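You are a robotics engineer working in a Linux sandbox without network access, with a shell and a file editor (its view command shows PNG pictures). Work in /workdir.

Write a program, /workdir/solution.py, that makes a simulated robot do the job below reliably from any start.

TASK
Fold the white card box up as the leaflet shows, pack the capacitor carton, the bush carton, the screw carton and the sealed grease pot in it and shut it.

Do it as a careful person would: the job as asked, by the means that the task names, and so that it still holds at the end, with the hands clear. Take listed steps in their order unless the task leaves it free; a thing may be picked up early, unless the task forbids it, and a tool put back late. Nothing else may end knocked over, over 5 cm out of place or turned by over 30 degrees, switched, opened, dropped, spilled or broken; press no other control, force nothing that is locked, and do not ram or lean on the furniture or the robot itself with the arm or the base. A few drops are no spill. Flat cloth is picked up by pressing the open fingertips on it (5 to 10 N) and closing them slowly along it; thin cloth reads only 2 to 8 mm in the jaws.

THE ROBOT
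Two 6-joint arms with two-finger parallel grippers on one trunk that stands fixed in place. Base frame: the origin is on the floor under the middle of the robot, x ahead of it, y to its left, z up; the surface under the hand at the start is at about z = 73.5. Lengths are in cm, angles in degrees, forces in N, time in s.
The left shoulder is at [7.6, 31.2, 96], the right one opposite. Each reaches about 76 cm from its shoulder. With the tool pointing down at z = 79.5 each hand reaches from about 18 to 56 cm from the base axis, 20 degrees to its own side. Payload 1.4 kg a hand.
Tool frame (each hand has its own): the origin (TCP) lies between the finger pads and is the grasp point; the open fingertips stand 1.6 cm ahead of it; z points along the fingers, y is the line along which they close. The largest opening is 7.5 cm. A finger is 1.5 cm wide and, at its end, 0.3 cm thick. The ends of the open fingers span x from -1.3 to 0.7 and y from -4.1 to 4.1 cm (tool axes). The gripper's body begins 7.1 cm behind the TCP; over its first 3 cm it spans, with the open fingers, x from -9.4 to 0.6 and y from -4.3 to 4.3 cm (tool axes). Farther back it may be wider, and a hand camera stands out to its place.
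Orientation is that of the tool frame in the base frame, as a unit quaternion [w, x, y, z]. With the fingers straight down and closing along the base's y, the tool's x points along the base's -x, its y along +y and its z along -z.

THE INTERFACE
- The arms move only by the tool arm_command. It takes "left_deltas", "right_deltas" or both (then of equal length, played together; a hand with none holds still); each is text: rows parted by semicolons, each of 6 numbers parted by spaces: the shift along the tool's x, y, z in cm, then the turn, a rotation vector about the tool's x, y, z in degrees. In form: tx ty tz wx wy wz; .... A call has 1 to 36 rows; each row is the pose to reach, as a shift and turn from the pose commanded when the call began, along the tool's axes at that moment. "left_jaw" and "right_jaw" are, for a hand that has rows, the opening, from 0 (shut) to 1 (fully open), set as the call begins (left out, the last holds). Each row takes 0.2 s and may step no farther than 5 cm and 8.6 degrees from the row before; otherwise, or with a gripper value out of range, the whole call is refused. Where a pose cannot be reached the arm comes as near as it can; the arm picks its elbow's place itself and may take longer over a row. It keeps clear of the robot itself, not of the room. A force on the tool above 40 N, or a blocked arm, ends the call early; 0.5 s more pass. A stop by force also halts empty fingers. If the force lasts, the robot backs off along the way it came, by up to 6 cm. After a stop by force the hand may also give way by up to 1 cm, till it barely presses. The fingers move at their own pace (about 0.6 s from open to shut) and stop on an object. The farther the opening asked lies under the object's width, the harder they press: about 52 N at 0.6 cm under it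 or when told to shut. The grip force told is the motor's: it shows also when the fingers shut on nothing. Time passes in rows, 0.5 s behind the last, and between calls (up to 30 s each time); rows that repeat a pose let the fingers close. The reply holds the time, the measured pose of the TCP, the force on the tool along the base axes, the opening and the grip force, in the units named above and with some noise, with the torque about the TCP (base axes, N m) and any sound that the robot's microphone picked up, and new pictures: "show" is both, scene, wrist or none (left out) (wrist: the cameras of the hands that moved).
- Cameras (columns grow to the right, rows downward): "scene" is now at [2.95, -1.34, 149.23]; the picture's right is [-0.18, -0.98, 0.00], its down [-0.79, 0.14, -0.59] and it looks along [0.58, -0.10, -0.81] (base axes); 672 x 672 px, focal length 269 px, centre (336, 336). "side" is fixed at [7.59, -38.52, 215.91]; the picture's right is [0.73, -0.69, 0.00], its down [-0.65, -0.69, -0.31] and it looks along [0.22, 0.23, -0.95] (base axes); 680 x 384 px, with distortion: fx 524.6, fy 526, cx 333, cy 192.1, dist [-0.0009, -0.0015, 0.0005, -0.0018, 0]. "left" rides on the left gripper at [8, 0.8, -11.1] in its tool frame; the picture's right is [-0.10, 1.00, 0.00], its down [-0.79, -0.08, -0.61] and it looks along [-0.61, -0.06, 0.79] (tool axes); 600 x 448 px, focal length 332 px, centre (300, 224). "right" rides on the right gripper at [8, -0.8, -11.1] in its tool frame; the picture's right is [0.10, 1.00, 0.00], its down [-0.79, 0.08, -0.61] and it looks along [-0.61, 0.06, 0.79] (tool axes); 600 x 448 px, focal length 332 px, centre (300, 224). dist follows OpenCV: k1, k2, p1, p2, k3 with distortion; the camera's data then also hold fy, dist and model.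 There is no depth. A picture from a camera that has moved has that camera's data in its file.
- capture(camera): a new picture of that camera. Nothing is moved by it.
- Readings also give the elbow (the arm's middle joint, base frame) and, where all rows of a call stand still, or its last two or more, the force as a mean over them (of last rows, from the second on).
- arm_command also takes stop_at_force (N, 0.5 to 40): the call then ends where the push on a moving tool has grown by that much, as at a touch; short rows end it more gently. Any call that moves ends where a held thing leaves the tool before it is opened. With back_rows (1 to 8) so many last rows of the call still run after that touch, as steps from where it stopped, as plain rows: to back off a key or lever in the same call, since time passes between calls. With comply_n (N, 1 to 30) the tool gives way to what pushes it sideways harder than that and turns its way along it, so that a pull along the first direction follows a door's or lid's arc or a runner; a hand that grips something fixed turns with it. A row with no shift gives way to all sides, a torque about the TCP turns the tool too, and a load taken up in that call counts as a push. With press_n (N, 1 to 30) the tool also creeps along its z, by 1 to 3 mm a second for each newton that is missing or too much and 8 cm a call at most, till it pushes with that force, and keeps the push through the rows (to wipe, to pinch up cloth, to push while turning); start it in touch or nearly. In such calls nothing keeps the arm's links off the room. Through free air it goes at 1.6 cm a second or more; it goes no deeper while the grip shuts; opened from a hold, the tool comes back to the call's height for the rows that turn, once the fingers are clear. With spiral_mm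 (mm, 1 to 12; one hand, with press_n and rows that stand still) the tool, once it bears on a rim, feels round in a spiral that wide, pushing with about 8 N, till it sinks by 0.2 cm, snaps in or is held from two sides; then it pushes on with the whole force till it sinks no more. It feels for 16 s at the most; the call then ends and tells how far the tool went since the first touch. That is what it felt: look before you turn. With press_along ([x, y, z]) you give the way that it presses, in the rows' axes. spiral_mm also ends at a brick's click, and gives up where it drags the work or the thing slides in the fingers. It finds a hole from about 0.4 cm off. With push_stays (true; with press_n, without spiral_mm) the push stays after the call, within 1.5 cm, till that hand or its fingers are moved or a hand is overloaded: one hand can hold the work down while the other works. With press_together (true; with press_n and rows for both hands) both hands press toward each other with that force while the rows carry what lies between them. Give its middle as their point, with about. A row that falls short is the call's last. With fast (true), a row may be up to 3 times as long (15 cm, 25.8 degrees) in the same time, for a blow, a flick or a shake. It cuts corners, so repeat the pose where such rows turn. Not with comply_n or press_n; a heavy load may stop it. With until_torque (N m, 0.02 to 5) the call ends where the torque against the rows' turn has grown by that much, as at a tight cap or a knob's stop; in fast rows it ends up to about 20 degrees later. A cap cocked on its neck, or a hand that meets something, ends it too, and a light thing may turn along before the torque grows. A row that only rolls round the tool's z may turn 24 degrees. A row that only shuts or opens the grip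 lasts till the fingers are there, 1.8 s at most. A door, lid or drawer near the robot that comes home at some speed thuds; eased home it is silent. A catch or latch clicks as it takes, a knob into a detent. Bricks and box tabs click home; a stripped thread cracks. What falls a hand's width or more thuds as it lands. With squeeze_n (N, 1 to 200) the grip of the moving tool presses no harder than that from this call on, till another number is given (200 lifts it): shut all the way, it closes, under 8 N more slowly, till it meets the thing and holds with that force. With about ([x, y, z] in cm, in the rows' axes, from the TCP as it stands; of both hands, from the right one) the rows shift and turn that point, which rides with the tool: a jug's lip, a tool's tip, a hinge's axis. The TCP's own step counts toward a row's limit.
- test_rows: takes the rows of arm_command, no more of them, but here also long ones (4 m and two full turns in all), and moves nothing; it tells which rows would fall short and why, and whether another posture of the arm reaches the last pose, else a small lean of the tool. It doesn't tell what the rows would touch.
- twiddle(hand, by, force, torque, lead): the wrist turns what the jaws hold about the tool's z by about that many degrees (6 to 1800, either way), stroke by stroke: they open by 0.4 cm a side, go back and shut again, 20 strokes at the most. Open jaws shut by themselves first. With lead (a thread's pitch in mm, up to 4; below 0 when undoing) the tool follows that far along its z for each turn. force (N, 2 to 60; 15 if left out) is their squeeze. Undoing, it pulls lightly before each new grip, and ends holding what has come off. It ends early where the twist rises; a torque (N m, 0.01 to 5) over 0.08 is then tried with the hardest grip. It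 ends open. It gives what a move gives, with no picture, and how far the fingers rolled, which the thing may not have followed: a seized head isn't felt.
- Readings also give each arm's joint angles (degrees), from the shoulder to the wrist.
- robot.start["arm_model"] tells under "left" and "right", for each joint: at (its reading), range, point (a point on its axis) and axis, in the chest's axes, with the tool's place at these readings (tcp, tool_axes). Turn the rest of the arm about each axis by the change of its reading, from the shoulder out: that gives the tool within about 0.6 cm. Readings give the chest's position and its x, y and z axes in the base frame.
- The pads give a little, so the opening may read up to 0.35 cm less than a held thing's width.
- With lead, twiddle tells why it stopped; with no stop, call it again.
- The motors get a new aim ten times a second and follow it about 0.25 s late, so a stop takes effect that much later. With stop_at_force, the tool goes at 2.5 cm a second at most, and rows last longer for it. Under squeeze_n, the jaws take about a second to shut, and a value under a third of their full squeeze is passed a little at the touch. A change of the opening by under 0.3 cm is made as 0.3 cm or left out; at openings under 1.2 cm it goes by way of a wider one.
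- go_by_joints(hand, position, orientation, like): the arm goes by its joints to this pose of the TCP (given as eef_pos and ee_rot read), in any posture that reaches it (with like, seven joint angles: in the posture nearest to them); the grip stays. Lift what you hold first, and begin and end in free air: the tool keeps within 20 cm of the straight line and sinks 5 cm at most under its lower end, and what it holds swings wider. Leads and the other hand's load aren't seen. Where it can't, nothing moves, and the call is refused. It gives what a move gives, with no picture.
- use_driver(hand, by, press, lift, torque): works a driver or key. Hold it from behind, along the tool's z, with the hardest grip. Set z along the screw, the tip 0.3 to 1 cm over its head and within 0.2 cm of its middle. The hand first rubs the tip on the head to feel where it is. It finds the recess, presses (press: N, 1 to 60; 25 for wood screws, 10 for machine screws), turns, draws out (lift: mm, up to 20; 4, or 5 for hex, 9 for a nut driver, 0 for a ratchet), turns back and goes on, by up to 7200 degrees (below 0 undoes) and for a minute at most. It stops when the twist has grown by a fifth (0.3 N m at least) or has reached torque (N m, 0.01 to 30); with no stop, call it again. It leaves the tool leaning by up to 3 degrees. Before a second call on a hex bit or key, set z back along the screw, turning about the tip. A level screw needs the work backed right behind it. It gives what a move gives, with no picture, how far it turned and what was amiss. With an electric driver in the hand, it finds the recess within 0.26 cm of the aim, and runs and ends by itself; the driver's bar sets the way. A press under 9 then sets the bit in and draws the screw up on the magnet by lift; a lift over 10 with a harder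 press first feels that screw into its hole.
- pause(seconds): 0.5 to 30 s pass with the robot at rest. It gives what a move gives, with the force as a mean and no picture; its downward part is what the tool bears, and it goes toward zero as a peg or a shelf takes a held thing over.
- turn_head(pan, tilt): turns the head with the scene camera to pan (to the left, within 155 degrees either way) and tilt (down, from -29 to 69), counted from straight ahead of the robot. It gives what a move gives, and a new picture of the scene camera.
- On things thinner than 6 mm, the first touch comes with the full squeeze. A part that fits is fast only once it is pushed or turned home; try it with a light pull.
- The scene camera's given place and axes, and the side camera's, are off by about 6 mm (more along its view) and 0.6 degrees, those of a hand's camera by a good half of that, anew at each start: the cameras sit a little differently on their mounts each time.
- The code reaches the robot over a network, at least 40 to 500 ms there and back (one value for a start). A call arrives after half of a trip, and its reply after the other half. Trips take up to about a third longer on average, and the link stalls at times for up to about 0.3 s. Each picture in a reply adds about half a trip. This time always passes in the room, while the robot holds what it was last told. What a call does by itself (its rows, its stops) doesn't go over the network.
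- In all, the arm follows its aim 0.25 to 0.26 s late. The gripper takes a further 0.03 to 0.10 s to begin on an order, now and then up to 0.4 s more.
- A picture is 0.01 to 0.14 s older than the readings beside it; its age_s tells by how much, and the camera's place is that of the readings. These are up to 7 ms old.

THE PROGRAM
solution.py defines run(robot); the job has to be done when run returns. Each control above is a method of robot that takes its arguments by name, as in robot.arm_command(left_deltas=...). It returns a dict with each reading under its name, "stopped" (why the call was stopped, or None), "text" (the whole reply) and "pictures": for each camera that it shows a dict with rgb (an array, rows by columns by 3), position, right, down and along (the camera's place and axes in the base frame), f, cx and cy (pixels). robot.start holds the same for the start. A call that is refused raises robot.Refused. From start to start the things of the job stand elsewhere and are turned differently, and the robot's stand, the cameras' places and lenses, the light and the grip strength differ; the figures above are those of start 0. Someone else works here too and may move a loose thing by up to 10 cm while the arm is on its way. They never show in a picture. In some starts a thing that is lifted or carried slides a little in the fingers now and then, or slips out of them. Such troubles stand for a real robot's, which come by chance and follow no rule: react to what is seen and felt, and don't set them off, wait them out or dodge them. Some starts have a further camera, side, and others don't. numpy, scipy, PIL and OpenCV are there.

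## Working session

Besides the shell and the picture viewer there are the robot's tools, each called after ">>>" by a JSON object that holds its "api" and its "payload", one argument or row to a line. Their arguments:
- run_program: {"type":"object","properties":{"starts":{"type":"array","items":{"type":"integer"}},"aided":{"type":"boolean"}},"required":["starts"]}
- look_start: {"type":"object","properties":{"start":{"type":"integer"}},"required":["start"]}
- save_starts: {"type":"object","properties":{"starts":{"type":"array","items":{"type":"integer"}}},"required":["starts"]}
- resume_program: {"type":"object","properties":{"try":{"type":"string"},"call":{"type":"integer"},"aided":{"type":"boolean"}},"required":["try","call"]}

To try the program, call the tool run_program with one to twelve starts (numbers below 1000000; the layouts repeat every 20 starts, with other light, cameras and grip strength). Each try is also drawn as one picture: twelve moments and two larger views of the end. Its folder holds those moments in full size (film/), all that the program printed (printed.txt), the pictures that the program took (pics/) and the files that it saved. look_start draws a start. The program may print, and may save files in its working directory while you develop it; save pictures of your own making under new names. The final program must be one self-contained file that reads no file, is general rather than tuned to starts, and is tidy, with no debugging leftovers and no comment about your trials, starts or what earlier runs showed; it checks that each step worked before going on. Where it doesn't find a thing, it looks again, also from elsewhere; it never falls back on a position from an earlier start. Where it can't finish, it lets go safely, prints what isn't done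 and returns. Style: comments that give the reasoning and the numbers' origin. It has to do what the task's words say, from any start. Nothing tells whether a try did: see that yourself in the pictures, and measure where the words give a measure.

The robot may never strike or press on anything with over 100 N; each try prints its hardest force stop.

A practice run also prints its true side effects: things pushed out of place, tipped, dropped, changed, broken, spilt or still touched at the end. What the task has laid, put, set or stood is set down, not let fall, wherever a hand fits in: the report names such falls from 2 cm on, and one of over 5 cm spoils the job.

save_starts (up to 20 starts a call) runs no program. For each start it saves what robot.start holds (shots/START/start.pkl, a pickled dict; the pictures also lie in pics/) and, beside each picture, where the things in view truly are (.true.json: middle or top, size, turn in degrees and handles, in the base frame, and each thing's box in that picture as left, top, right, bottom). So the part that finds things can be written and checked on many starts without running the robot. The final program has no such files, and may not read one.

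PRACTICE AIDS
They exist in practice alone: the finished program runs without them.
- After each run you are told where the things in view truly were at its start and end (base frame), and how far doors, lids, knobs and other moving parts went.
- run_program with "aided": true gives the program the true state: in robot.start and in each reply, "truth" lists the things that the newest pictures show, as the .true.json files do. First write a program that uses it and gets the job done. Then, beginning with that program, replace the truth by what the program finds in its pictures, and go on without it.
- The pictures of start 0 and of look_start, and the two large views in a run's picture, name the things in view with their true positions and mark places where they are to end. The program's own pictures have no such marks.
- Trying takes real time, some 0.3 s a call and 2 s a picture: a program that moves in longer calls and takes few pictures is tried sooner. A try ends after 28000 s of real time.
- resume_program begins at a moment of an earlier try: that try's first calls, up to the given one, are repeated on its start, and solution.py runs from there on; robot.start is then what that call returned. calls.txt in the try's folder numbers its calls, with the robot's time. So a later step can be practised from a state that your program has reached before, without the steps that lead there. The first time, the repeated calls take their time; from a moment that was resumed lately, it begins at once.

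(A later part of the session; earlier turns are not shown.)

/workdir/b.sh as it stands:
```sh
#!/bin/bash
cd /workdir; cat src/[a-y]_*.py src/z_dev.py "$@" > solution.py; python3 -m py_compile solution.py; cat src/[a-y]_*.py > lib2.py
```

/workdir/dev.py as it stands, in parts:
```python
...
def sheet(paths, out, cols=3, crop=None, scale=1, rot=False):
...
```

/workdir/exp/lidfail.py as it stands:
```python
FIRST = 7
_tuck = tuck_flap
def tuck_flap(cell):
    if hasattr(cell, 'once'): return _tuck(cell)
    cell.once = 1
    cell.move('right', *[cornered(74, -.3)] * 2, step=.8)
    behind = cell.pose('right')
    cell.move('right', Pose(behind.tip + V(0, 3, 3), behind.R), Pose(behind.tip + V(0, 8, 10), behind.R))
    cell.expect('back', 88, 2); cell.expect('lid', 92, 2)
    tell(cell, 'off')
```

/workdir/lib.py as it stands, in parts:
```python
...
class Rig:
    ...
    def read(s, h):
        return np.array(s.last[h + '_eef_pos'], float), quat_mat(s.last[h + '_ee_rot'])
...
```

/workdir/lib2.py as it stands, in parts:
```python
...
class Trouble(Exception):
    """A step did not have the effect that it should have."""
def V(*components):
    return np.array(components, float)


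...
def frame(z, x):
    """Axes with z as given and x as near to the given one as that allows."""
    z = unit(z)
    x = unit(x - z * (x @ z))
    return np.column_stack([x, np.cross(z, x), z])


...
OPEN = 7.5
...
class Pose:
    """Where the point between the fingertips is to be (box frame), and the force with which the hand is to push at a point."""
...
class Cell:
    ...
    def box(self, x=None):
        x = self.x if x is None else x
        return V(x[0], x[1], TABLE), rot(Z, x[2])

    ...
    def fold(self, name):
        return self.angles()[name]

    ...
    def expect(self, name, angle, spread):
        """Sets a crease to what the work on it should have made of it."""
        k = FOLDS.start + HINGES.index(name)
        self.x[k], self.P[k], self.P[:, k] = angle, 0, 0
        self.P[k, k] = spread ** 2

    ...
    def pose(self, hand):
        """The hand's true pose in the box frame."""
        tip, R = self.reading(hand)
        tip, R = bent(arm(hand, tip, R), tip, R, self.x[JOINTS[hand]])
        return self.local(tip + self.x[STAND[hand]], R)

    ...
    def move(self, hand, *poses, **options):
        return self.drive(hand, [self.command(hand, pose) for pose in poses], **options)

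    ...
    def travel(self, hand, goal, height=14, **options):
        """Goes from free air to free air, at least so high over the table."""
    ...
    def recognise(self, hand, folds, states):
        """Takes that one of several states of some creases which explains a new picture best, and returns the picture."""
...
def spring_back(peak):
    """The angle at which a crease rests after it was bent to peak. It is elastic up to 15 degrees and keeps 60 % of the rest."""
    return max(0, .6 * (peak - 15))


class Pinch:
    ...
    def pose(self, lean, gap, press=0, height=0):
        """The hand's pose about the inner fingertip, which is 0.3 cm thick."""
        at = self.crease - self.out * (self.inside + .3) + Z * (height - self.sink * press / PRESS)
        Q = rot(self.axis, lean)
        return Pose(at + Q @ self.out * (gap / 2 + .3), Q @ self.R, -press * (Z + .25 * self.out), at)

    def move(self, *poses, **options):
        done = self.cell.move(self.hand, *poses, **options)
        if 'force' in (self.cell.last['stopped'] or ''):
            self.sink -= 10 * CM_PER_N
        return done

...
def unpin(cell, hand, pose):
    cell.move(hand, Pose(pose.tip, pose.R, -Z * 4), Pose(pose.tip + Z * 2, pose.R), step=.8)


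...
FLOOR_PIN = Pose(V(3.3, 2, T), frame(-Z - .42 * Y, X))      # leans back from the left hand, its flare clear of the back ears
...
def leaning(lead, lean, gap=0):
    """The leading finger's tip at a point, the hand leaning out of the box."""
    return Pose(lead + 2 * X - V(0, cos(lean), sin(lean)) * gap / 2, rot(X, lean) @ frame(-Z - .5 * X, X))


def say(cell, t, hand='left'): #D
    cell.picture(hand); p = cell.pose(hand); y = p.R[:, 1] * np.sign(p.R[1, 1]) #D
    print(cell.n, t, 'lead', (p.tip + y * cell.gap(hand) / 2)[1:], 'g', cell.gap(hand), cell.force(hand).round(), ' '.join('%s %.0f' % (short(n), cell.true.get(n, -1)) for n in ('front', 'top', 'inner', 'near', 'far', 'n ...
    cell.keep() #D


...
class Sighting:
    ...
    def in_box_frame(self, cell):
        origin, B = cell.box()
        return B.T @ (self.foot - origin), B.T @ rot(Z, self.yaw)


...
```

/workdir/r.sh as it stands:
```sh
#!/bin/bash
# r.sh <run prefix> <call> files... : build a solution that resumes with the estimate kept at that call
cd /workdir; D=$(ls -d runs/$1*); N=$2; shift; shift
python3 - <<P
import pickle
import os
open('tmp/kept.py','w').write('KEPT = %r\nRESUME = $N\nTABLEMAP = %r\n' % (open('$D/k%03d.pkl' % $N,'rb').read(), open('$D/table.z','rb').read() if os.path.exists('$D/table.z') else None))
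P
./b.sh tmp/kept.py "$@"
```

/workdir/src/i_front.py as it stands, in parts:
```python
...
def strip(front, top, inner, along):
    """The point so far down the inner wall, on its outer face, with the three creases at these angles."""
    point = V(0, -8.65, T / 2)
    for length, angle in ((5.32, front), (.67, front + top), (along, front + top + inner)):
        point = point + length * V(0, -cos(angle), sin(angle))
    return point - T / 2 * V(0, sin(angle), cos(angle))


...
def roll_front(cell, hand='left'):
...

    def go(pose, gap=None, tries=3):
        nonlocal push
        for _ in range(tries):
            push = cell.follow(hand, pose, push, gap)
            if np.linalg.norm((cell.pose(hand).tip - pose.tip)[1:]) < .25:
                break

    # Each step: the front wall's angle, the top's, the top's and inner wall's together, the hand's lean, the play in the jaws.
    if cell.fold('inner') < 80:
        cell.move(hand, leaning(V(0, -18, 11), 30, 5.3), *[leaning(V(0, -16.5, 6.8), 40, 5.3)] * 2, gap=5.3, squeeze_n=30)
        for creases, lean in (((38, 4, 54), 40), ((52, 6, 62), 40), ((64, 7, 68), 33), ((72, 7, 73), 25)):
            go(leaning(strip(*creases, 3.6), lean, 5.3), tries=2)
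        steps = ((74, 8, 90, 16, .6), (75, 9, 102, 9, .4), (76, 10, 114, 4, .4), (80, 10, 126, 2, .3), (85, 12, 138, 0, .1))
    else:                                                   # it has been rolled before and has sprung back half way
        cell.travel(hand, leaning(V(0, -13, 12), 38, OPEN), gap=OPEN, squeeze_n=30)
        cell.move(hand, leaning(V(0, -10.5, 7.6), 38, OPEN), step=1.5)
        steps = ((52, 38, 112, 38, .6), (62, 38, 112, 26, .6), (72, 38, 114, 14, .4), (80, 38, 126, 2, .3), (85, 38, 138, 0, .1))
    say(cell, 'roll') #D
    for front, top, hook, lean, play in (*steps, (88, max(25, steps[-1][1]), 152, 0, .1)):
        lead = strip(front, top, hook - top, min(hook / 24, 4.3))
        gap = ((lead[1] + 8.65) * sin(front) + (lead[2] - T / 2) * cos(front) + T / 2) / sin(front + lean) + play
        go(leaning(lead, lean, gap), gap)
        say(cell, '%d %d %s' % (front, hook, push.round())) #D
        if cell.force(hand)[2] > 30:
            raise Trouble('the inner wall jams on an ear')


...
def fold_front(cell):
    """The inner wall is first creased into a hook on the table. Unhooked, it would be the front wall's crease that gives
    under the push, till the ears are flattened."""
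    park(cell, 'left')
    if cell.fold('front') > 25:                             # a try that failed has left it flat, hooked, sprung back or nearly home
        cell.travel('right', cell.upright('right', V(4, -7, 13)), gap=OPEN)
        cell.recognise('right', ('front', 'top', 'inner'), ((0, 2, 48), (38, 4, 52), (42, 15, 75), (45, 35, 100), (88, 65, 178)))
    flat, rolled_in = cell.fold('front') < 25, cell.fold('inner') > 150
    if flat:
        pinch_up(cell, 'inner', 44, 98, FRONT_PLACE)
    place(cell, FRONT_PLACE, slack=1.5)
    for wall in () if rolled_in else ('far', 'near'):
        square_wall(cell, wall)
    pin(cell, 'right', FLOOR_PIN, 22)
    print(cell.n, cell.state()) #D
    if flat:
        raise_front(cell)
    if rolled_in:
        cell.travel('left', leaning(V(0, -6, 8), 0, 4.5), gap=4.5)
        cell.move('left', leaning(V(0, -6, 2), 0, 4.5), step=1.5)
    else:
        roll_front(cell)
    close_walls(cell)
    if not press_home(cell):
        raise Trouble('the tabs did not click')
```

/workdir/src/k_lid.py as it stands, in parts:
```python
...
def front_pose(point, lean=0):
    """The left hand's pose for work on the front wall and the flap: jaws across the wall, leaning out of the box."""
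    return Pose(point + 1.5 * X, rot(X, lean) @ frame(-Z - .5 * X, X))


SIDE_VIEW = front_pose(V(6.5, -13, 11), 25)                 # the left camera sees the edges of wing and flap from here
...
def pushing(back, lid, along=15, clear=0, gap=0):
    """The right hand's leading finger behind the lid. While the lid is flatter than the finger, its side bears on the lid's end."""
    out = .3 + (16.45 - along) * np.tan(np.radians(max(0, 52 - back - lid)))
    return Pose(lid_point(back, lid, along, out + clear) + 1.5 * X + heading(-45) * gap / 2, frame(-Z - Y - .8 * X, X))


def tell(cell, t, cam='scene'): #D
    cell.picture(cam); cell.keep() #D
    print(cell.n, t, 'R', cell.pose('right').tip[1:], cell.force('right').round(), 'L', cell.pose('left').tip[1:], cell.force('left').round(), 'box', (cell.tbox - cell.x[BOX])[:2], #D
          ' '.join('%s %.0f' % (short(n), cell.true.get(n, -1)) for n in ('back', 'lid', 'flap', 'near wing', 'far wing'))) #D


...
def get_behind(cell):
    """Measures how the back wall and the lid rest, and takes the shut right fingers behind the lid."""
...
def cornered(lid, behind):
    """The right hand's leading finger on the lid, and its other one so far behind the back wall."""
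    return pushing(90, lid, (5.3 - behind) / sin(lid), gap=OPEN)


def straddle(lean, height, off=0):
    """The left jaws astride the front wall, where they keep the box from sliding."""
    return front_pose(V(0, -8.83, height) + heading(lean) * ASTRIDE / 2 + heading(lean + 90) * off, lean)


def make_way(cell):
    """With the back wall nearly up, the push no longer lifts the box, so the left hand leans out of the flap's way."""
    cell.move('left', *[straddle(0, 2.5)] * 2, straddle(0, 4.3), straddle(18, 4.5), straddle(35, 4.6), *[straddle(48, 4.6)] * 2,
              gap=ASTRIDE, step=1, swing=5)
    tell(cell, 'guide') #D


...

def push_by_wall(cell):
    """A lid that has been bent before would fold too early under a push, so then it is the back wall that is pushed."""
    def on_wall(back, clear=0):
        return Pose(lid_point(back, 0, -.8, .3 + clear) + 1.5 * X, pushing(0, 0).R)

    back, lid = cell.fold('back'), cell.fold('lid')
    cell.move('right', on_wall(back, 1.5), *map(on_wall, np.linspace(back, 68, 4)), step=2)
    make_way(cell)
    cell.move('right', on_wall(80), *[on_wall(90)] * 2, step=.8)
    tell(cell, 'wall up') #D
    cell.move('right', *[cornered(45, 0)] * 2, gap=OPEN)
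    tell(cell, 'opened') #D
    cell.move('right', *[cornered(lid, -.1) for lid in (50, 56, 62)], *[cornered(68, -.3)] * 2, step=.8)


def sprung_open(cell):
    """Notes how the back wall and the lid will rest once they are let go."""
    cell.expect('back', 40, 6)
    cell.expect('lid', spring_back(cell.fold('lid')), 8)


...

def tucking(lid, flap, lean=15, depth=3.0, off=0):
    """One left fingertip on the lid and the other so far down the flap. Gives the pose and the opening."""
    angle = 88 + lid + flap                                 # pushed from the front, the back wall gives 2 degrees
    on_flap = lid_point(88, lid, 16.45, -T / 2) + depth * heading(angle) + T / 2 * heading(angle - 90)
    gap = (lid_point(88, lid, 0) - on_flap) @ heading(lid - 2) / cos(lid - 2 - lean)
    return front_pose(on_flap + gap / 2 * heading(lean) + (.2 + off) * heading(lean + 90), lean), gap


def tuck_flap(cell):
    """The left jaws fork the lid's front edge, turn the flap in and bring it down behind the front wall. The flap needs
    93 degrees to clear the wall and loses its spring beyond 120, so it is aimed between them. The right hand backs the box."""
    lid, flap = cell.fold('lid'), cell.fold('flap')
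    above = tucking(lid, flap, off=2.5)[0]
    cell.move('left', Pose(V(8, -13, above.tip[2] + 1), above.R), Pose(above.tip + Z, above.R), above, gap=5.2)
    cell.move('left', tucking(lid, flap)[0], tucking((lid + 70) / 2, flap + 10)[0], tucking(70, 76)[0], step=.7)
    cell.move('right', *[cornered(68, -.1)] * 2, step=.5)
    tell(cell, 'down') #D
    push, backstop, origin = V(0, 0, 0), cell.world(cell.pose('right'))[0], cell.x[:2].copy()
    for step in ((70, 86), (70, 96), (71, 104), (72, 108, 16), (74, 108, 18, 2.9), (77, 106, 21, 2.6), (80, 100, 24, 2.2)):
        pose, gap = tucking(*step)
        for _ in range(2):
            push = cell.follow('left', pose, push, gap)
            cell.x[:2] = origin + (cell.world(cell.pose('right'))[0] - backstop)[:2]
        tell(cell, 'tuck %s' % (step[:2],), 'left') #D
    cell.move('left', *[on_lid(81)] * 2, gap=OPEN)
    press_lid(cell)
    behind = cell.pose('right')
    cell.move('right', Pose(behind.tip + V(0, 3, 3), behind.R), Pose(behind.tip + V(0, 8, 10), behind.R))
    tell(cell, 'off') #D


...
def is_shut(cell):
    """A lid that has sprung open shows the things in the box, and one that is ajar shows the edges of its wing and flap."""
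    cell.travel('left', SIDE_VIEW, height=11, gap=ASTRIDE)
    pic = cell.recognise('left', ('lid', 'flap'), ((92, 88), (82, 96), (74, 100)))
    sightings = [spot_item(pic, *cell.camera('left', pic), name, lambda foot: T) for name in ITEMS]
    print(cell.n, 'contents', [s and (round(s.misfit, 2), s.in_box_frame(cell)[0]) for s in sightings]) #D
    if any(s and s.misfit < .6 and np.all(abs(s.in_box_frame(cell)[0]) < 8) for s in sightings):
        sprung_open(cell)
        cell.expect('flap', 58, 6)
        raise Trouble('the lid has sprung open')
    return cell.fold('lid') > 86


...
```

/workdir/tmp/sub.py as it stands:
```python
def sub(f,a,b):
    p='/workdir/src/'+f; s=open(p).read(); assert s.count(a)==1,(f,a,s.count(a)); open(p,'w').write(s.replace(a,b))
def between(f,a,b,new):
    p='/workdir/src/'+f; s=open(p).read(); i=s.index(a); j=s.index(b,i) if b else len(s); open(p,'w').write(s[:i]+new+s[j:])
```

View /workdir/runs/088_start46/film.png

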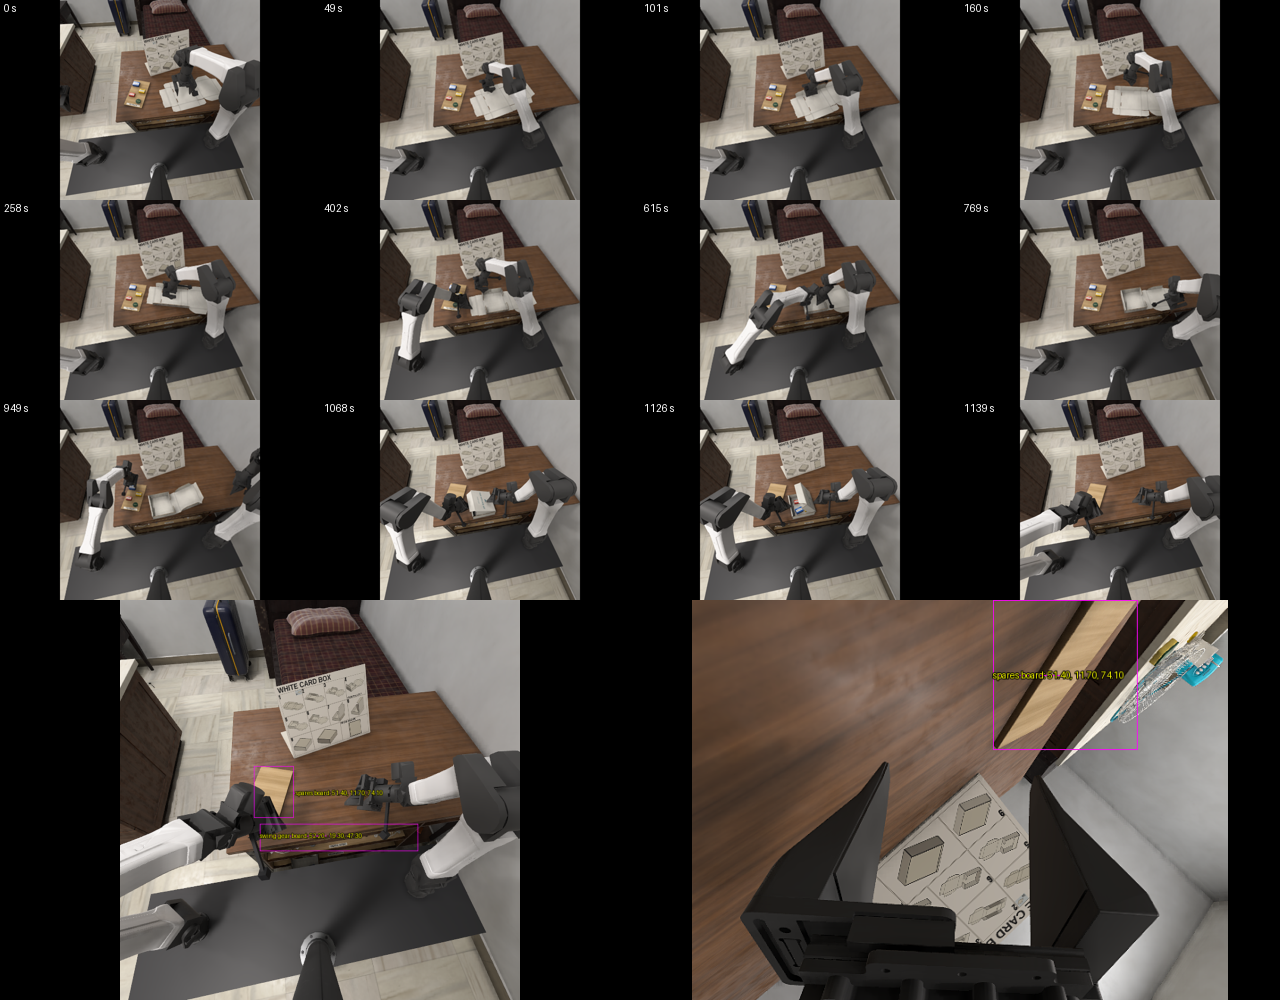

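```bash
cd /workdir && python3 - <<'E'
import dev
d='runs/088_start46/pics/'
dev.sheet([d+'%d_scene.png'%n for n in (758,760,762,764,768)],'tmp/a.png',cols=3,crop=(200,200,440,380),scale=2.2)
E
```

```text
(no output)
```

View /workdir/tmp/a.png

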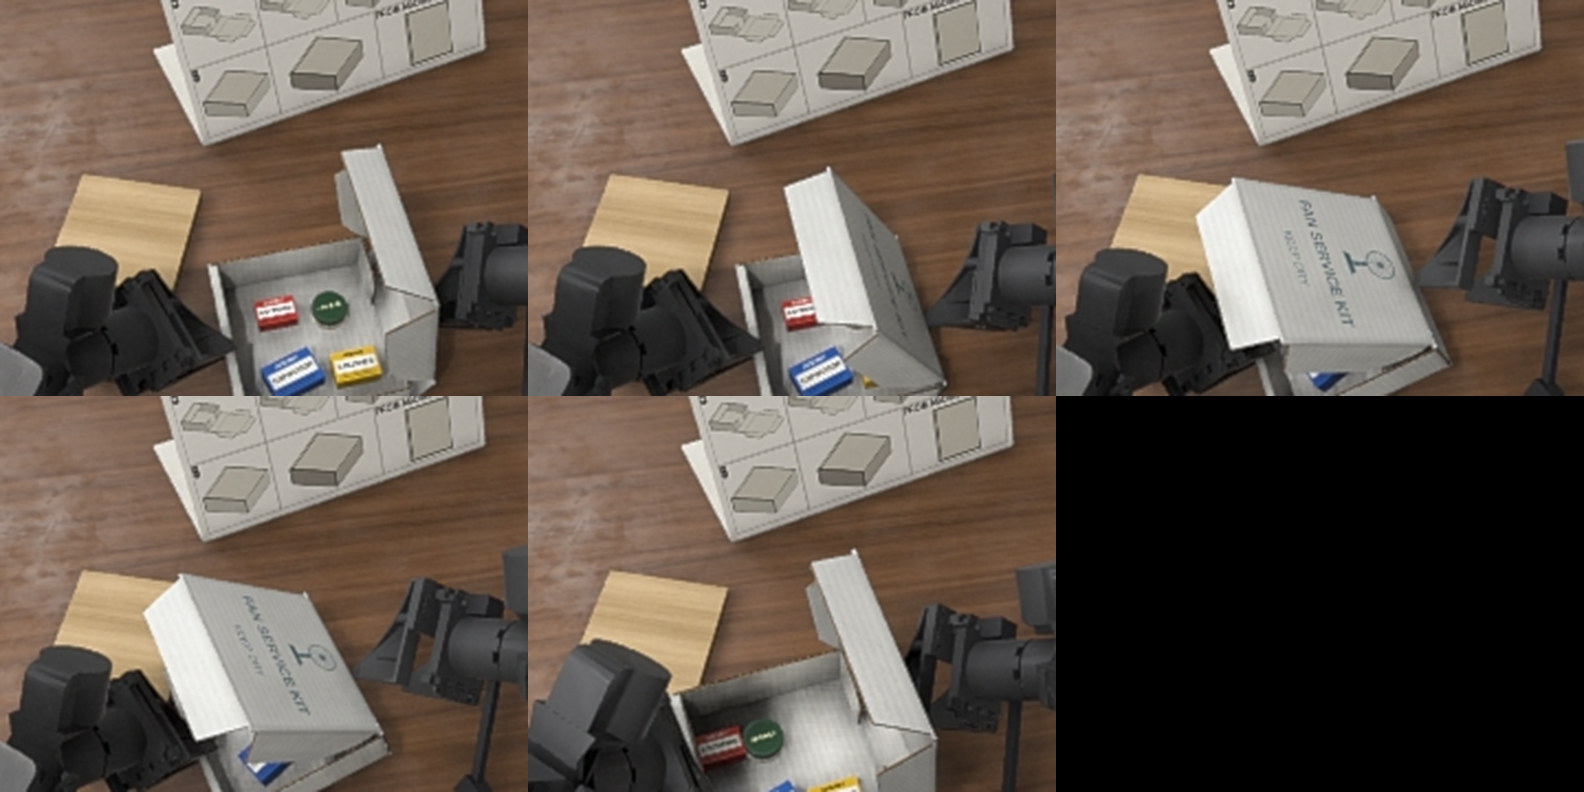

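```bash
cd /workdir && python3 - <<'E'
exec(open('/workdir/tmp/sub.py').read())
between('k_lid.py', 'def push_by_wall', 'def sprung_open', '''def push_by_crease(cell):
    """A lid that has been bent before would fold too early under a push, so it is pushed just above its crease. One finger
    then stays there and keeps the back wall up, while the jaws open and the other one slides out along the lid."""
    back, lid = cell.fold('back'), cell.fold('lid')
    cell.move('right', pushing(back, lid, 1.2, 1.2), *[pushing(angle, lid, 1.2) for angle in np.linspace(back, 68, 4)], step=2)
    make_way(cell)
    cell.move('right', pushing(80, lid + 4, 1.2), *[pushing(90, lid + 8, 1.2)] * 2, step=.8)
    tell(cell, 'wall up') #D
    for gap in np.linspace(1.5, OPEN, 5):
        cell.move('right', *[pushing(90, 46, gap + 1.2, gap=gap)] * 2, gap=gap)
    tell(cell, 'opened') #D
    cell.move('right', cornered(46, 0), *[cornered(lid, -.1) for lid in (52, 57, 62)], *[cornered(68, -.3)] * 2, step=.8)


def back_off(cell):
    """Takes the right hand away from behind the box."""
    here = cell.pose('right')
    cell.move('right', Pose(here.tip + V(0, 3, 3), here.R), Pose(here.tip + V(0, 8, 10), here.R), step=1.5)
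    tell(cell, 'off') #D


''')
between('k_lid.py', 'def sprung_open', 'def tucking', '''def sprung_open(cell, reason):
    """Notes how the back wall and the lid rest once they are let go, and gives up this try."""
    cell.expect('back', 45, 6)
    cell.expect('lid', spring_back(cell.fold('lid')), 8)
    cell.expect('flap', 57, 6)
    raise Trouble(reason)


def lower_lid(cell):
    """Brings the back wall up and the lid down to 66 degrees, where the push is steep enough for the table's friction
    to hold the box. The left hand then comes away and measures lid and flap."""
    get_behind(cell)
    (push_by_lid if cell.fold('lid') < 20 else push_by_crease)(cell)
    tell(cell, 'cornered') #D
    cell.expect('lid', 50, 8)
    if np.linalg.norm(cell.pose('right').tip - cornered(68, -.3).tip) < 1.5:       # the crease alone makes the hand lag by 0.3 cm
        cell.move('left', straddle(48, 4.6, 2), straddle(48, 4.6, 5), front_pose(V(1.5, -14, 10), 40), SIDE_VIEW, step=1.5)
        cell.expect('flap', cell.fold('flap'), 4)
        cell.recognise('left', ('back', 'lid'), ((90, 64), (78, 64), (90, 50)))
    tell(cell, 'seen') #D
    if cell.fold('back') < 83 or cell.fold('lid') < 54:
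        back_off(cell)
        sprung_open(cell, 'the wings have not gone into the box')


''')
sub('k_lid.py', '''    behind = cell.pose('right')
    cell.move('right', Pose(behind.tip + V(0, 3, 3), behind.R), Pose(behind.tip + V(0, 8, 10), behind.R))
    tell(cell, 'off') #D
''', '''    back_off(cell)
''')
sub('k_lid.py', '''        sprung_open(cell)
        cell.expect('flap', 58, 6)
        raise Trouble('the lid has sprung open')
''', '''        sprung_open(cell, 'the lid has sprung open')
''')
sub('k_lid.py', "[s and (round(s.misfit, 2), s.in_box_frame(cell)[0]) for s in sightings]", "[s and '%.2f %s' % (s.misfit, s.in_box_frame(cell)[0][:2]) for s in sightings]")
E
./r.sh 087_start46 587 exp/lidfail.py
```

```text
(no output)
```

>>> {"api": "resume_program", "payload": {
  "try": "087_start46",
  "call": 660,
  "aided": true
}}

```text
start 46: the program ran to its end; ended at 1140 s after 54 calls; force stops 0; side effects: none; picture: runs/089_start46/film.png
truly, at the start (base frame, cm): white card box middle [46.7, -27.6, 73.6], turned -171.0 degrees; capacitor carton middle [59.6, 12.2, 75.8], turned -109.0 degrees; white card box inside top [46.7, -27.8, 73.8], turned -171.0 degrees; bush carton middle [51.7, 7.6, 75.7], turned -109.0 degrees; screw carton middle [49.3, 15.9, 75.6], turned -109.0 degrees; sealed grease pot middle [42.2, 10.9, 75.7], turned -109.0 degrees; white card box right front ear middle [33.3, -18.3, 73.6], turned to -0.0 degrees (shut 90.0, open 0.0); white card box right side middle [35.0, -29.4, 73.6], turned to 0.0 degrees (shut 90.0, open 0.0); white card box front wall middle [45.0, -16.4, 73.6], turned to -0.0 degrees (shut 90.0, open 0.0); white card box wall top middle [44.5, -13.5, 73.6], turned to -0.0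 degrees (shut 90.0, open 0.0); white card box inner wall middle [44.1, -10.6, 73.6], turned to -0.0 degrees (shut 90.0, open 0.0); white card box right back ear middle [36.7, -40.5, 73.6], turned to 0.0 degrees (shut 90.0, open 0.0); white card box left front ear middle [56.6, -14.7, 73.6], turned to -0.0 degrees (shut 90.0, open 0.0); white card box back wall middle [48.4, -38.8, 73.6], turned to -0.0 degrees (shut 90.0, open 0.0); white card box left side middle [58.4, -25.8, 73.6], turned to 0.0 degrees (shut 90.0, open 0.0); white card box left back ear middle [60.1, -37.0, 73.6], turned to 0.0 degrees (shut 90.0, open 0.0)
truly, at the end (base frame, cm): white card box middle [39.9, -8.7, 73.6], turned -173.0 degrees; capacitor carton middle [35.9, -6.8, 74.9], turned -68.0 degrees; white card box inside top [39.9, -8.8, 73.8], turned -173.0 degrees; bush carton middle [36.3, -13.4, 74.8], turned -83.0 degrees; screw carton middle [43.7, -5.6, 74.7], turned -83.0 degrees; sealed grease pot middle [43.4, -11.5, 74.9], turned -76.0 degrees; white card box wall top middle [38.9, -0.4, 79.0], turned to 76.0 degrees (shut 90.0, open 0.0); white card box lid flap middle [41.4, -21.0, 95.2], turned to 58.1 degrees (shut 90.0, open 0.0); white card box front wall middle [38.9, 0.0, 76.3], turned to 89.6 degrees (shut 90.0, open 0.0); white card box inner wall middle [38.9, -0.7, 76.5], turned to 103.0 degrees (shut 90.0, open 0.0); white card box right lid wing middle [32.6, -20.8, 86.3], turned to 87.7 degrees (shut 90.0, open 0.0); white card box lid middle [41.5, -21.8, 85.7], turned to 35.1 degrees (shut 90.0, open 0.0); white card box right side middle [30.8, -9.8, 76.3], turned to 88.8 degrees (shut 90.0, open 0.0); white card box left lid wing middle [49.9, -18.7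, 86.3], turned to 91.9 degrees (shut 90.0, open 0.0); white card box left side middle [49.1, -7.5, 76.3], turned to 88.8 degrees (shut 90.0, open 0.0); spares board middle [51.4, 11.4, 74.1], turned -109.0 degrees
truly, parts that move: white card box right front ear turns from 90 (shut) to 0 (open) degrees: -0 at the start, -0 to 90.1 on the way, 89.6 at the end; white card box right side turns from 90 (shut) to 0 (open) degrees: 0 at the start, 0 to 88.9 on the way, 88.8 at the end; white card box front wall turns from 90 (shut) to 0 (open) degrees: -0 at the start, -0 to 90.5 on the way, 89.6 at the end; white card box wall top turns from 90 (shut) to 0 (open) degrees: -0 at the start, -0 to 78.9 on the way, 76 at the end; white card box inner wall turns from 90 (shut) to 0 (open) degrees: -0 at the start, -0 to 103 on the way, 103 at the end; white card box right back ear turns from 90 (shut) to 0 (open) degrees: 0 at the start, 0 to 104.1 on the way, 104.1 at the end; white card box left front ear turns from 90 (shut) to 0 (open) degrees: -0 at the start, -0 to -0 on the way, -0 at the end; white card box back wall turns from 90 (shut) to 0 (open) degrees: -0 at the start, -0 to 91 on the way, 55.2 at the end
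```

```bash
cd /workdir && sed -n '/Trouble/,$p' runs/089_start46/log.txt | sed 's/near 89.*boxerr/boxerr/' | cut -c1-170
```

```text
Trouble with shutting the lid: the lid has sprung open
===== 611 shutting the lid [front 90/90 top 80/78 inner 180/179 back 45/47 lid 47/38 flap 57/58 boxerr 0.2 -0.1 0.2 m89
621 behind False [front 90/90 top 80/78 inner 181/180 back 45/46 lid 34/34 flap 56/58 boxerr 0.3 0.2 0.0 m114
626 guide R [10.89  6.3 ] [-1.  2. -2.] L [-8.34  5.13] [-0. -0.  2.] box [-0.32 -0.21] back 69 lid 34 flap 58 nw 88 fw 92
628 wall up R [8.31 6.6 ] [-3.  2. -0.] L [-8.34  5.13] [0. 0. 1.] box [-0.32 -0.21] back 90 lid 38 flap 58 nw 88 fw 92
634 opened R [5.48 9.18] [ 0. -0. -2.] L [-8.38  5.09] [-0. -1.  2.] box [-0.32 -0.11] back 90 lid 45 flap 58 nw 88 fw 92
636 cornered R [4.95 8.31] [ 9. 13. 27.] L [-8.76  4.97] [ 0. -7.  4.] box [1.08 0.79] back 91 lid 64 flap 61 nw 88 fw 92
637 seen R [4.95 8.31] [ 9. 13. 27.] L [-8.76  4.97] [ 0. -7.  4.] box [1.08 0.79] back 91 lid 64 flap 61 nw 88 fw 92
639 off R [13.03 18.28] [-0. -1. -3.] L [-8.45  5.1 ] [ 1. -2.  3.] box [0.78 0.29] back 91 lid 39 flap 58 nw 88 fw 92
Trouble with shutting the lid: the wings have not gone into the box
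```

```bash
cd /workdir && python3 - <<'E'
exec(open('/workdir/tmp/sub.py').read())
sub('k_lid.py', "cell.move('right', cornered(46, 0), *[cornered(lid, -.1) for lid in (52, 57, 62)], *[cornered(68, -.3)] * 2, step=.8)",
 "cell.move('right', *[cornered(*step) for step in ((40, .5), (42, .7), (48, .6), (53, .2), (58, 0), (63, -.1), (68, -.3), (68, -.3))], step=.5)")
E
./r.sh 087_start46 587 exp/lidfail.py
```

```text
(no output)
```

>>> {"api": "resume_program", "payload": {
  "try": "087_start46",
  "call": 660,
  "aided": true
}}

```text
start 46: the program ran to its end; ended at 1178 s after 87 calls; force stops 0; side effects: none; picture: runs/090_start46/film.png
truly, at the start (base frame, cm): white card box middle [46.7, -27.6, 73.6], turned -171.0 degrees; capacitor carton middle [59.6, 12.2, 75.8], turned -109.0 degrees; white card box inside top [46.7, -27.8, 73.8], turned -171.0 degrees; bush carton middle [51.7, 7.6, 75.7], turned -109.0 degrees; screw carton middle [49.3, 15.9, 75.6], turned -109.0 degrees; sealed grease pot middle [42.2, 10.9, 75.7], turned -109.0 degrees; white card box right front ear middle [33.3, -18.3, 73.6], turned to -0.0 degrees (shut 90.0, open 0.0); white card box right side middle [35.0, -29.4, 73.6], turned to 0.0 degrees (shut 90.0, open 0.0); white card box front wall middle [45.0, -16.4, 73.6], turned to -0.0 degrees (shut 90.0, open 0.0); white card box wall top middle [44.5, -13.5, 73.6], turned to -0.0 degrees (shut 90.0, open 0.0); white card box inner wall middle [44.1, -10.6, 73.6], turned to -0.0 degrees (shut 90.0, open 0.0); white card box right back ear middle [36.7, -40.5, 73.6], turned to 0.0 degrees (shut 90.0, open 0.0); white card box left front ear middle [56.6, -14.7, 73.6], turned to -0.0 degrees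 (shut 90.0, open 0.0); white card box back wall middle [48.4, -38.8, 73.6], turned to -0.0 degrees (shut 90.0, open 0.0); white card box left side middle [58.4, -25.8, 73.6], turned to 0.0 degrees (shut 90.0, open 0.0); white card box left back ear middle [60.1, -37.0, 73.6], turned to 0.0 degrees (shut 90.0, open 0.0)
truly, at the end (base frame, cm): white card box middle [38.9, -8.9, 73.6], turned -177.0 degrees; capacitor carton middle [35.0, -6.9, 74.9], turned -72.0 degrees; white card box inside top [38.9, -9.1, 73.8], turned -177.0 degrees; screw carton middle [42.9, -6.3, 74.7], turned -87.0 degrees; sealed grease pot middle [42.2, -12.2, 74.9], turned -80.0 degrees; white card box back wall middle [39.3, -17.7, 76.3], turned to 87.5 degrees (shut 90.0, open 0.0); white card box left back ear middle [45.6, -16.9, 76.3], turned to 89.6 degrees (shut 90.0, open 0.0); white card box right lid wing middle [30.1, -9.7, 77.0], turned to 87.9 degrees (shut 90.0, open 0.0); white card box lid middle [38.9, -9.6, 79.1], turned to 91.4 degrees (shut 90.0, open 0.0); white card box right side middle [29.7, -9.4, 76.3], turned to 89.2 degrees (shut 90.0, open 0.0)
truly, parts that move: white card box right front ear turns from 90 (shut) to 0 (open) degrees: -0 at the start, -0 to 89.6 on the way, 89.6 at the end; white card box right side turns from 90 (shut) to 0 (open) degrees: 0 at the start, 0 to 89.2 on the way, 89.2 at the end; white card box front wall turns from 90 (shut) to 0 (open) degrees: -0 at the start, -0 to 89.8 on the way, 89.6 at the end; white card box wall top turns from 90 (shut) to 0 (open) degrees: -0 at the start, -0 to 79 on the way, 76.2 at the end; white card box inner wall turns from 90 (shut) to 0 (open) degrees: -0 at the start, -0 to 102.8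 on the way, 102.8 at the end; white card box right back ear turns from 90 (shut) to 0 (open) degrees: 0 at the start, 0 to 90.1 on the way, 89.6 at the end; white card box left front ear turns from 90 (shut) to 0 (open) degrees: -0 at the start, -0 to -0 on the way, -0 at the end; white card box back wall turns from 90 (shut) to 0 (open) degrees: -0 at the start, -0 to 90.5 on the way, 87.5 at the end
```

```bash
cd /workdir && sed -n '/Trouble/,$p' runs/090_start46/log.txt | sed 's/near 89.*boxerr/boxerr/' | cut -c1-170 | tail -n +6
```

```text
634 opened R [5.44 9.14] [-2.  1. -1.] L [-8.4   5.02] [-1.  0.  2.] box [-0.32 -0.04] back 90 lid 45 flap 58 nw 88 fw 92
636 cornered R [6.02 5.78] [2. 3. 4.] L [-8.41  5.03] [ 0. -0.  1.] box [-0.22  0.06] back 90 lid 63 flap 58 nw 88 fw 92
638 recognise ['86 0.75', '66 0.39', '66 0.49'] [front 90/90 top 80/76 inner 181/179 back 90/90 lid 63/63 flap 56/58 boxerr 0.2 -0.2 0.2 m86
639 seen R [5.98 5.79] [1. 1. 4.] L [-12.91  10.91] [-6.  2. -1.] box [-0.15  0.16] back 90 lid 63 flap 58 nw 88 fw 92
643 down R [6.12 5.58] [ 0. -0.  1.] L [-6.31  9.97] [ 0. -2.  2.] box [-0.15  0.16] back 90 lid 68 flap 70 nw 88 fw 92
646 tuck (70, 86) R [6.12 5.55] [-0.  1.  2.] L [-5.6   9.68] [-1.  0.  0.] box [-0.13  0.19] back 86 lid 73 flap 76 nw 88 fw 92
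649 tuck (70, 96) R [6.12 5.55] [-1.  1.  2.] L [-5.01  9.55] [-0. -2. -0.] box [-0.13  0.21] back 86 lid 74 flap 87 nw 88 fw 92
652 tuck (71, 104) R [6.12 5.52] [-0.  1.  2.] L [-4.63  9.22] [ 2. -5.  2.] box [-0.16  0.21] back 86 lid 74 flap 95 nw 88 fw 92
655 tuck (72, 108) R [6.12 5.52] [-1.  1.  1.] L [-4.51  8.96] [ 0. -2.  3.] box [-0.17  0.22] back 86 lid 75 flap 99 nw 88 fw 92
658 tuck (74, 108) R [6.12 5.51] [0. 1. 1.] L [-4.56  8.56] [-2.  0.  1.] box [-0.16  0.23] back 86 lid 77 flap 103 nw 88 fw 92
661 tuck (77, 106) R [6.12 5.51] [1. 0. 1.] L [-4.87  8.03] [-2.  1. -2.] box [-0.16  0.13] back 86 lid 79 flap 105 nw 88 fw 92
664 tuck (80, 100) R [6.12 5.5 ] [-0.  0.  1.] L [-5.42  7.69] [-2.  2.  1.] box [-0.15  0.13] back 87 lid 81 flap 104 nw 88 fw 92
667 shut R [6.11 5.49] [1. 0. 1.] L [-7.52  4.96] [1. 0. 4.] box [-0.15  0.23] back 88 lid 91 flap 88 nw 88 fw 92
670 off R [14.12 15.49] [ 0. -2. -3.] L [-7.71 10.6 ] [-1.  1. -1.] box [-0.15  0.23] back 88 lid 91 flap 88 nw 88 fw 92
673 recognise ['80 0.77', '76 0.64', '78 0.61'] [front 90/90 top 81/76 inner 180/179 back 88/88 lid 92/91 flap 88/88 boxerr 0.1 -0.2 0.5 m80
673 contents [None, None, None, None]
The box is folded, packed and shut.
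```

```bash
cd /workdir && cat > exp/frontfail.py <<'E'
FIRST = 3
STEPS = STEPS[:4]
_home = press_home
def press_home(cell):
    if hasattr(cell, 'once'): return _home(cell)
    cell.once = 1
    for name, angle in (('front', 90), ('top', 80), ('inner', 180), ('near', 89), ('far', 89), ('near front', 90), ('far front', 90)):
        cell.expect(name, angle, 1)
    hold = leaning(V(2.2, -7.85, 1.3), 0, .95)
    unpin(cell, 'right', FLOOR_PIN)
    cell.move('right', Pose(FLOOR_PIN.tip + 8 * Z, FLOOR_PIN.R), Pose(V(-6, 3, 10), frame(-Z - .5 * Y - .1 * X, X - Y)))
    cell.move('left', *[hold] * 3, Pose(hold.tip + V(1, 0, 7.7), hold.R), gap=4)
    say(cell, 'open')
    return False
E
./r.sh 087_start46 223 exp/frontfail.py
```

```text
(no output)
```

>>> {"api": "resume_program", "payload": {
  "try": "087_start46",
  "call": 249,
  "aided": true
}}

```text
start 46: the program ran to its end; ended at 710 s after 179 calls; force stops 0; side effects: none; picture: runs/091_start46/film.png
truly, at the start (base frame, cm): white card box middle [46.7, -27.6, 73.6], turned -171.0 degrees; capacitor carton middle [59.6, 12.2, 75.8], turned -109.0 degrees; white card box inside top [46.7, -27.8, 73.8], turned -171.0 degrees; bush carton middle [51.7, 7.6, 75.7], turned -109.0 degrees; screw carton middle [49.3, 15.9, 75.6], turned -109.0 degrees; sealed grease pot middle [42.2, 10.9, 75.7], turned -109.0 degrees; white card box right front ear middle [33.3, -18.3, 73.6], turned to -0.0 degrees (shut 90.0, open 0.0); white card box right side middle [35.0, -29.4, 73.6], turned to 0.0 degrees (shut 90.0, open 0.0); white card box front wall middle [45.0, -16.4, 73.6], turned to -0.0 degrees (shut 90.0, open 0.0); white card box wall top middle [44.5, -13.5, 73.6], turned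 to -0.0 degrees (shut 90.0, open 0.0); white card box inner wall middle [44.1, -10.6, 73.6], turned to -0.0 degrees (shut 90.0, open 0.0); white card box right back ear middle [36.7, -40.5, 73.6], turned to 0.0 degrees (shut 90.0, open 0.0); white card box left front ear middle [56.6, -14.7, 73.6], turned to -0.0 degrees (shut 90.0, open 0.0); white card box back wall middle [48.4, -38.8, 73.6], turned to -0.0 degrees (shut 90.0, open 0.0); white card box left side middle [58.4, -25.8, 73.6], turned to 0.0 degrees (shut 90.0, open 0.0); white card box left back ear middle [60.1, -37.0, 73.6], turned to 0.0 degrees (shut 90.0, open 0.0)
truly, at the end (base frame, cm): white card box middle [40.2, -19.5, 73.7], turned -179.0 degrees; capacitor carton middle [59.6, 12.2, 75.8], turned -109.0 degrees; white card box inside top [40.2, -19.6, 73.8], turned -179.0 degrees; bush carton middle [51.7, 7.6, 75.7], turned -109.0 degrees; screw carton middle [49.3, 15.9, 75.6], turned -109.0 degrees; sealed grease pot middle [42.2, 10.9, 75.7], turned -109.0 degrees; white card box right back ear middle [33.9, -27.9, 76.5], turned to 89.7 degrees (shut 90.0, open 0.0); white card box inner wall middle [40.0, -9.5, 80.0], turned to 73.5 degrees (shut 90.0, open 0.0); white card box right front ear middle [33.6, -11.3, 76.5], turned to 90.1 degrees (shut 90.0, open 0.0); white card box right side middle [30.8, -19.6, 76.3], turned to 85.4 degrees (shut 90.0, open 0.0); white card box wall top middle [39.9, -7.4, 78.2], turned to 19.3 degrees (shut 90.0, open 0.0); white card box back wall middle [40.4, -30.8, 73.6], turned to -0.0 degrees (shut 90.0, open 0.0); white card box front wall middle [40.0, -9.2, 75.8], turned to 52.0 degrees (shut 90.0, open 0.0); white card box left back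 ear middle [46.8, -27.7, 76.5], turned to 89.8 degrees (shut 90.0, open 0.0); white card box left front ear middle [46.5, -11.0, 76.5], turned to 88.8 degrees (shut 90.0, open 0.0); white card box left side middle [49.5, -19.3, 76.3], turned to 85.1 degrees (shut 90.0, open 0.0)
truly, parts that move: white card box right front ear turns from 90 (shut) to 0 (open) degrees: -0 at the start, -25.5 to 166.1 on the way, 90.1 at the end; white card box right side turns from 90 (shut) to 0 (open) degrees: 0 at the start, 0 to 147.6 on the way, 85.4 at the end; white card box front wall turns from 90 (shut) to 0 (open) degrees: -0 at the start, -0.1 to 90.6 on the way, 52 at the end; white card box wall top turns from 90 (shut) to 0 (open) degrees: -0 at the start, -0.2 to 56.9 on the way, 19.3 at the end; white card box inner wall turns from 90 (shut) to 0 (open) degrees: -0 at the start, -0 to 126 on the way, 73.5 at the end; white card box right back ear turns from 90 (shut) to 0 (open) degrees: 0 at the start, -25.6 to 166.8 on the way, 89.7 at the end; white card box left front ear turns from 90 (shut) to 0 (open) degrees: -0 at the start, -22.8 to 164.4 on the way, 88.8 at the end; white card box back wall turns from 90 (shut) to 0 (open) degrees: -0 at the start, -1.8 to 0.7 on the way, -0 at the end
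```

```bash
cd /workdir && sed -n '/ shut lead/,$p' runs/091_start46/log.txt | cut -c1-190
```

```text
337 shut lead [-8.25  2.3 ] g 0.84 [-0.  1.  5.] front 91 top 57 inner 179 near 88 far 88 nf 90 ff 90
343 open lead [-6.68  8.6 ] g 4.05 [ 0. -2. -3.] front 87 top 36 inner 139 near 88 far 88 nf 89 ff 89
Trouble with the front wall: the tabs did not click
===== 345 the front wall [front 90/52 top 80/28 inner 180/101 near 89/86 nf 90/88 nb 91/90 far 89/85 ff 90/88 fb 90/90] boxerr 3.3 -1.0 1.8 m97
350 recognise ['69 0.37', '70 0.37', '68 0.55', '111 0.63', '59 0.75'] [front 48/52 top 35/28 inner 104/101 near 89/86 nf 90/88 nb 90/90 far 88/85 ff 90/88 fb 90/90] boxerr 0.7 -0.1 -0.0 m11
350 place [ 40.7 -19.5 180. ] off [2.31 0.07 0.04]
350 wall grip ('far', np.float64(88.02002986851534), 1, 0) room 18
352 approach: look failed [front 48/52 top 35/28 inner 104/101 near 89/86 nf 90/88 nb 90/90 far 88/85 ff 90/88 fb 90/90] boxerr 0.7 -0.1 -0.0 m66
362 place [ 40.7 -19.5 180. ] off [ 0.09 -0.05 -0.14]
362 wall grip ('far', 91, 1, 0) room 18
367 wall grip ('near', 91, -1, 0) room 18
377 pin right [ 0.23  1.8  21.1 ] [3.29 2.31 0.06]
377 [front 50/52 top 32/28 inner 102/101 near 87/86 nf 88/88 nb 90/90 far 85/85 ff 89/88 fb 90/90] boxerr 0.2 -0.1 -0.0 m186
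380 roll lead [-10.51   7.76] g 7.5 [ 2. -3.  2.] front 52 top 28 inner 101 near 86 far 85 nf 88 ff 88
384 52 112 [-0.  0. -2.] lead [-7.84  6.42] g 5.22 [-2.  1. -0.] front 56 top 30 inner 113 near 86 far 85 nf 88 ff 88
386 62 112 [-0.  1. -2.] lead [-6.95  6.16] g 5.22 [ 3. -4. -0.] front 63 top 30 inner 114 near 86 far 85 nf 93 ff 98
388 72 114 [-0.  0. -2.] lead [-5.79  5.73] g 4.92 [-1. -0.  2.] front 74 top 30 inner 113 near 88 far 88 nf 106 ff 111
392 80 126 [ 0. -0. -7.] lead [-5.17  4.97] g 4.47 [ 3. -5. 15.] front 84 top 26 inner 112 near 86 far 92 nf 90 ff 120
396 85 138 [  0.   0. -14.] lead [-5.45  4.03] g 4.11 [ 4. -4. 27.] front 89 top 4 inner 110 near 86 far 92 nf 90 ff 121
400 88 152 [ -0.   1. -14.] lead [-5.71  3.68] g 3.84 [ 7. -7. 36.] front 90 top 1 inner 109 near 86 far 92 nf 91 ff 120
Trouble with the front wall: the inner wall jams on an ear
```

```bash
cd /workdir && python3 - <<'E'
exec(open('/workdir/tmp/sub.py').read())
between('i_front.py', "    # Each step: the front wall's angle", "        lead = strip(front, top, hook - top", '''    # The steps: the front wall's angle, that of the top and the inner wall together, the hand's lean, the play in the jaws.
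    if cell.fold('inner') < 80:
        cell.move(hand, leaning(V(0, -18, 11), 30, 5.3), *[leaning(V(0, -16.5, 6.8), 40, 5.3)] * 2, gap=5.3, squeeze_n=30)
        for creases, lean in (((38, 4, 54), 40), ((52, 6, 62), 40), ((64, 7, 68), 33), ((72, 7, 73), 25)):
            go(leaning(strip(*creases, 3.6), lean, 5.3), tries=2)
        top, steps = 9, [(74, 90, 16, .6), (75, 102, 9, .4)]
    else:                                                   # it has been rolled before and has sprung back half way
        cell.travel(hand, leaning(V(0, -13, 12), 38, OPEN), gap=OPEN, squeeze_n=30)
        cell.move(hand, leaning(V(0, -10, 8.2), 38, OPEN), step=1.5)
        top, steps = 27, [(52, 94, 38, .5), (64, 94, 30, .2), (74, 96, 20, .2), (75, 104, 12, .2)]
    say(cell, 'roll') #D
    for front, hook, lean, play in steps + [(76, 114, 4, .4), (80, 126, 2, .3), (85, 138, 0, .1), (88, 152, 0, .1)]:
        top = max(top, hook - 127)                          # the inner crease is stiffer than the top one beyond its first bend
''')
sub('i_front.py', "        top = max(top, hook - 127)                          # the inner crease is stiffer than the top one beyond its first bend\n",
    "        top = max(top, hook - 127)                          # past 127 degrees it is the top's crease that gives\n")
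sub('i_front.py', "(45, 35, 100), (88, 65, 178)", "(50, 28, 100), (88, 65, 178)")
E
./r.sh 087_start46 223 exp/frontfail.py
```

```text
(no output)
```

>>> {"api": "resume_program", "payload": {
  "try": "087_start46",
  "call": 249,
  "aided": true
}}

```text
start 46: the program ran to its end; ended at 774 s after 219 calls; force stops 0; side effects: none; picture: runs/092_start46/film.png
truly, at the start (base frame, cm): white card box middle [46.7, -27.6, 73.6], turned -171.0 degrees; capacitor carton middle [59.6, 12.2, 75.8], turned -109.0 degrees; white card box inside top [46.7, -27.8, 73.8], turned -171.0 degrees; bush carton middle [51.7, 7.6, 75.7], turned -109.0 degrees; screw carton middle [49.3, 15.9, 75.6], turned -109.0 degrees; sealed grease pot middle [42.2, 10.9, 75.7], turned -109.0 degrees; white card box right front ear middle [33.3, -18.3, 73.6], turned to -0.0 degrees (shut 90.0, open 0.0); white card box right side middle [35.0, -29.4, 73.6], turned to 0.0 degrees (shut 90.0, open 0.0); white card box front wall middle [45.0, -16.4, 73.6], turned to -0.0 degrees (shut 90.0, open 0.0); white card box wall top middle [44.5, -13.5, 73.6], turned to -0.0 degrees (shut 90.0, open 0.0); white card box inner wall middle [44.1, -10.6, 73.6], turned to -0.0 degrees (shut 90.0, open 0.0); white card box right back ear middle [36.7, -40.5, 73.6], turned to 0.0 degrees (shut 90.0, open 0.0); white card box left front ear middle [56.6, -14.7, 73.6], turned to -0.0 degrees (shut 90.0, open 0.0); white card box back wall middle [48.4, -38.8, 73.6], turned to -0.0 degrees (shut 90.0, open 0.0); white card box left side middle [58.4, -25.8, 73.6], turned to 0.0 degrees (shut 90.0, open 0.0); white card box left back ear middle [60.1, -37.0, 73.6], turned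 to 0.0 degrees (shut 90.0, open 0.0)
truly, at the end (base frame, cm): white card box middle [39.7, -19.5, 73.7], turned -178.0 degrees; capacitor carton middle [59.6, 12.2, 75.8], turned -109.0 degrees; white card box inside top [39.8, -19.7, 73.8], turned -178.0 degrees; bush carton middle [51.7, 7.6, 75.7], turned -109.0 degrees; screw carton middle [49.3, 15.9, 75.6], turned -109.0 degrees; sealed grease pot middle [42.2, 10.9, 75.7], turned -109.0 degrees; white card box right lid wing middle [29.9, -42.4, 73.7], turned to 0.1 degrees (shut 90.0, open 0.0); white card box lid flap middle [41.0, -51.9, 73.7], turned to 0.2 degrees (shut 90.0, open 0.0); white card box lid middle [40.6, -41.6, 73.6], turned to 0.0 degrees (shut 90.0, open 0.0); white card box right back ear middle [33.8, -28.1, 76.4], turned to 89.4 degrees (shut 90.0, open 0.0); white card box back wall middle [40.2, -30.8, 73.6], turned to -0.0 degrees (shut 90.0, open 0.0); white card box left lid wing middle [51.4, -41.5, 73.7], turned to 0.0 degrees (shut 90.0, open 0.0); white card box left back ear middle [46.3, -27.6, 76.4], turned to 89.5 degrees (shut 90.0, open 0.0); white card box right side middle [30.6, -19.9, 76.3], turned to 88.8 degrees (shut 90.0, open 0.0); white card box left side middle [48.9, -19.1, 76.3], turned to 88.8 degrees (shut 90.0, open 0.0); white card box right front ear middle [33.2, -11.4, 76.4], turned to 89.6 degrees (shut 90.0, open 0.0)
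truly, parts that move: white card box right front ear turns from 90 (shut) to 0 (open) degrees: -0 at the start, -0 to 90.5 on the way, 89.6 at the end; white card box right side turns from 90 (shut) to 0 (open) degrees: 0 at the start, 0 to 90.3 on the way, 88.8 at the end; white card box front wall turns from 90 (shut) to 0 (open) degrees: -0 at the start, -0.1 to 90.6 on the way, 89.6 at the end; white card box wall top turns from 90 (shut) to 0 (open) degrees: -0 at the start, -0.6 to 80.1 on the way, 80.1 at the end; white card box inner wall turns from 90 (shut) to 0 (open) degrees: -0 at the start, -0 to 126.3 on the way, 99.1 at the end; white card box right back ear turns from 90 (shut) to 0 (open) degrees: 0 at the start, 0 to 90.3 on the way, 89.4 at the end; white card box left front ear turns from 90 (shut) to 0 (open) degrees: -0 at the start, -0 to 91.7 on the way, 89.6 at the end; white card box back wall turns from 90 (shut) to 0 (open) degrees: -0 at the start, -0.8 to 0.1 on the way, -0 at the end
```

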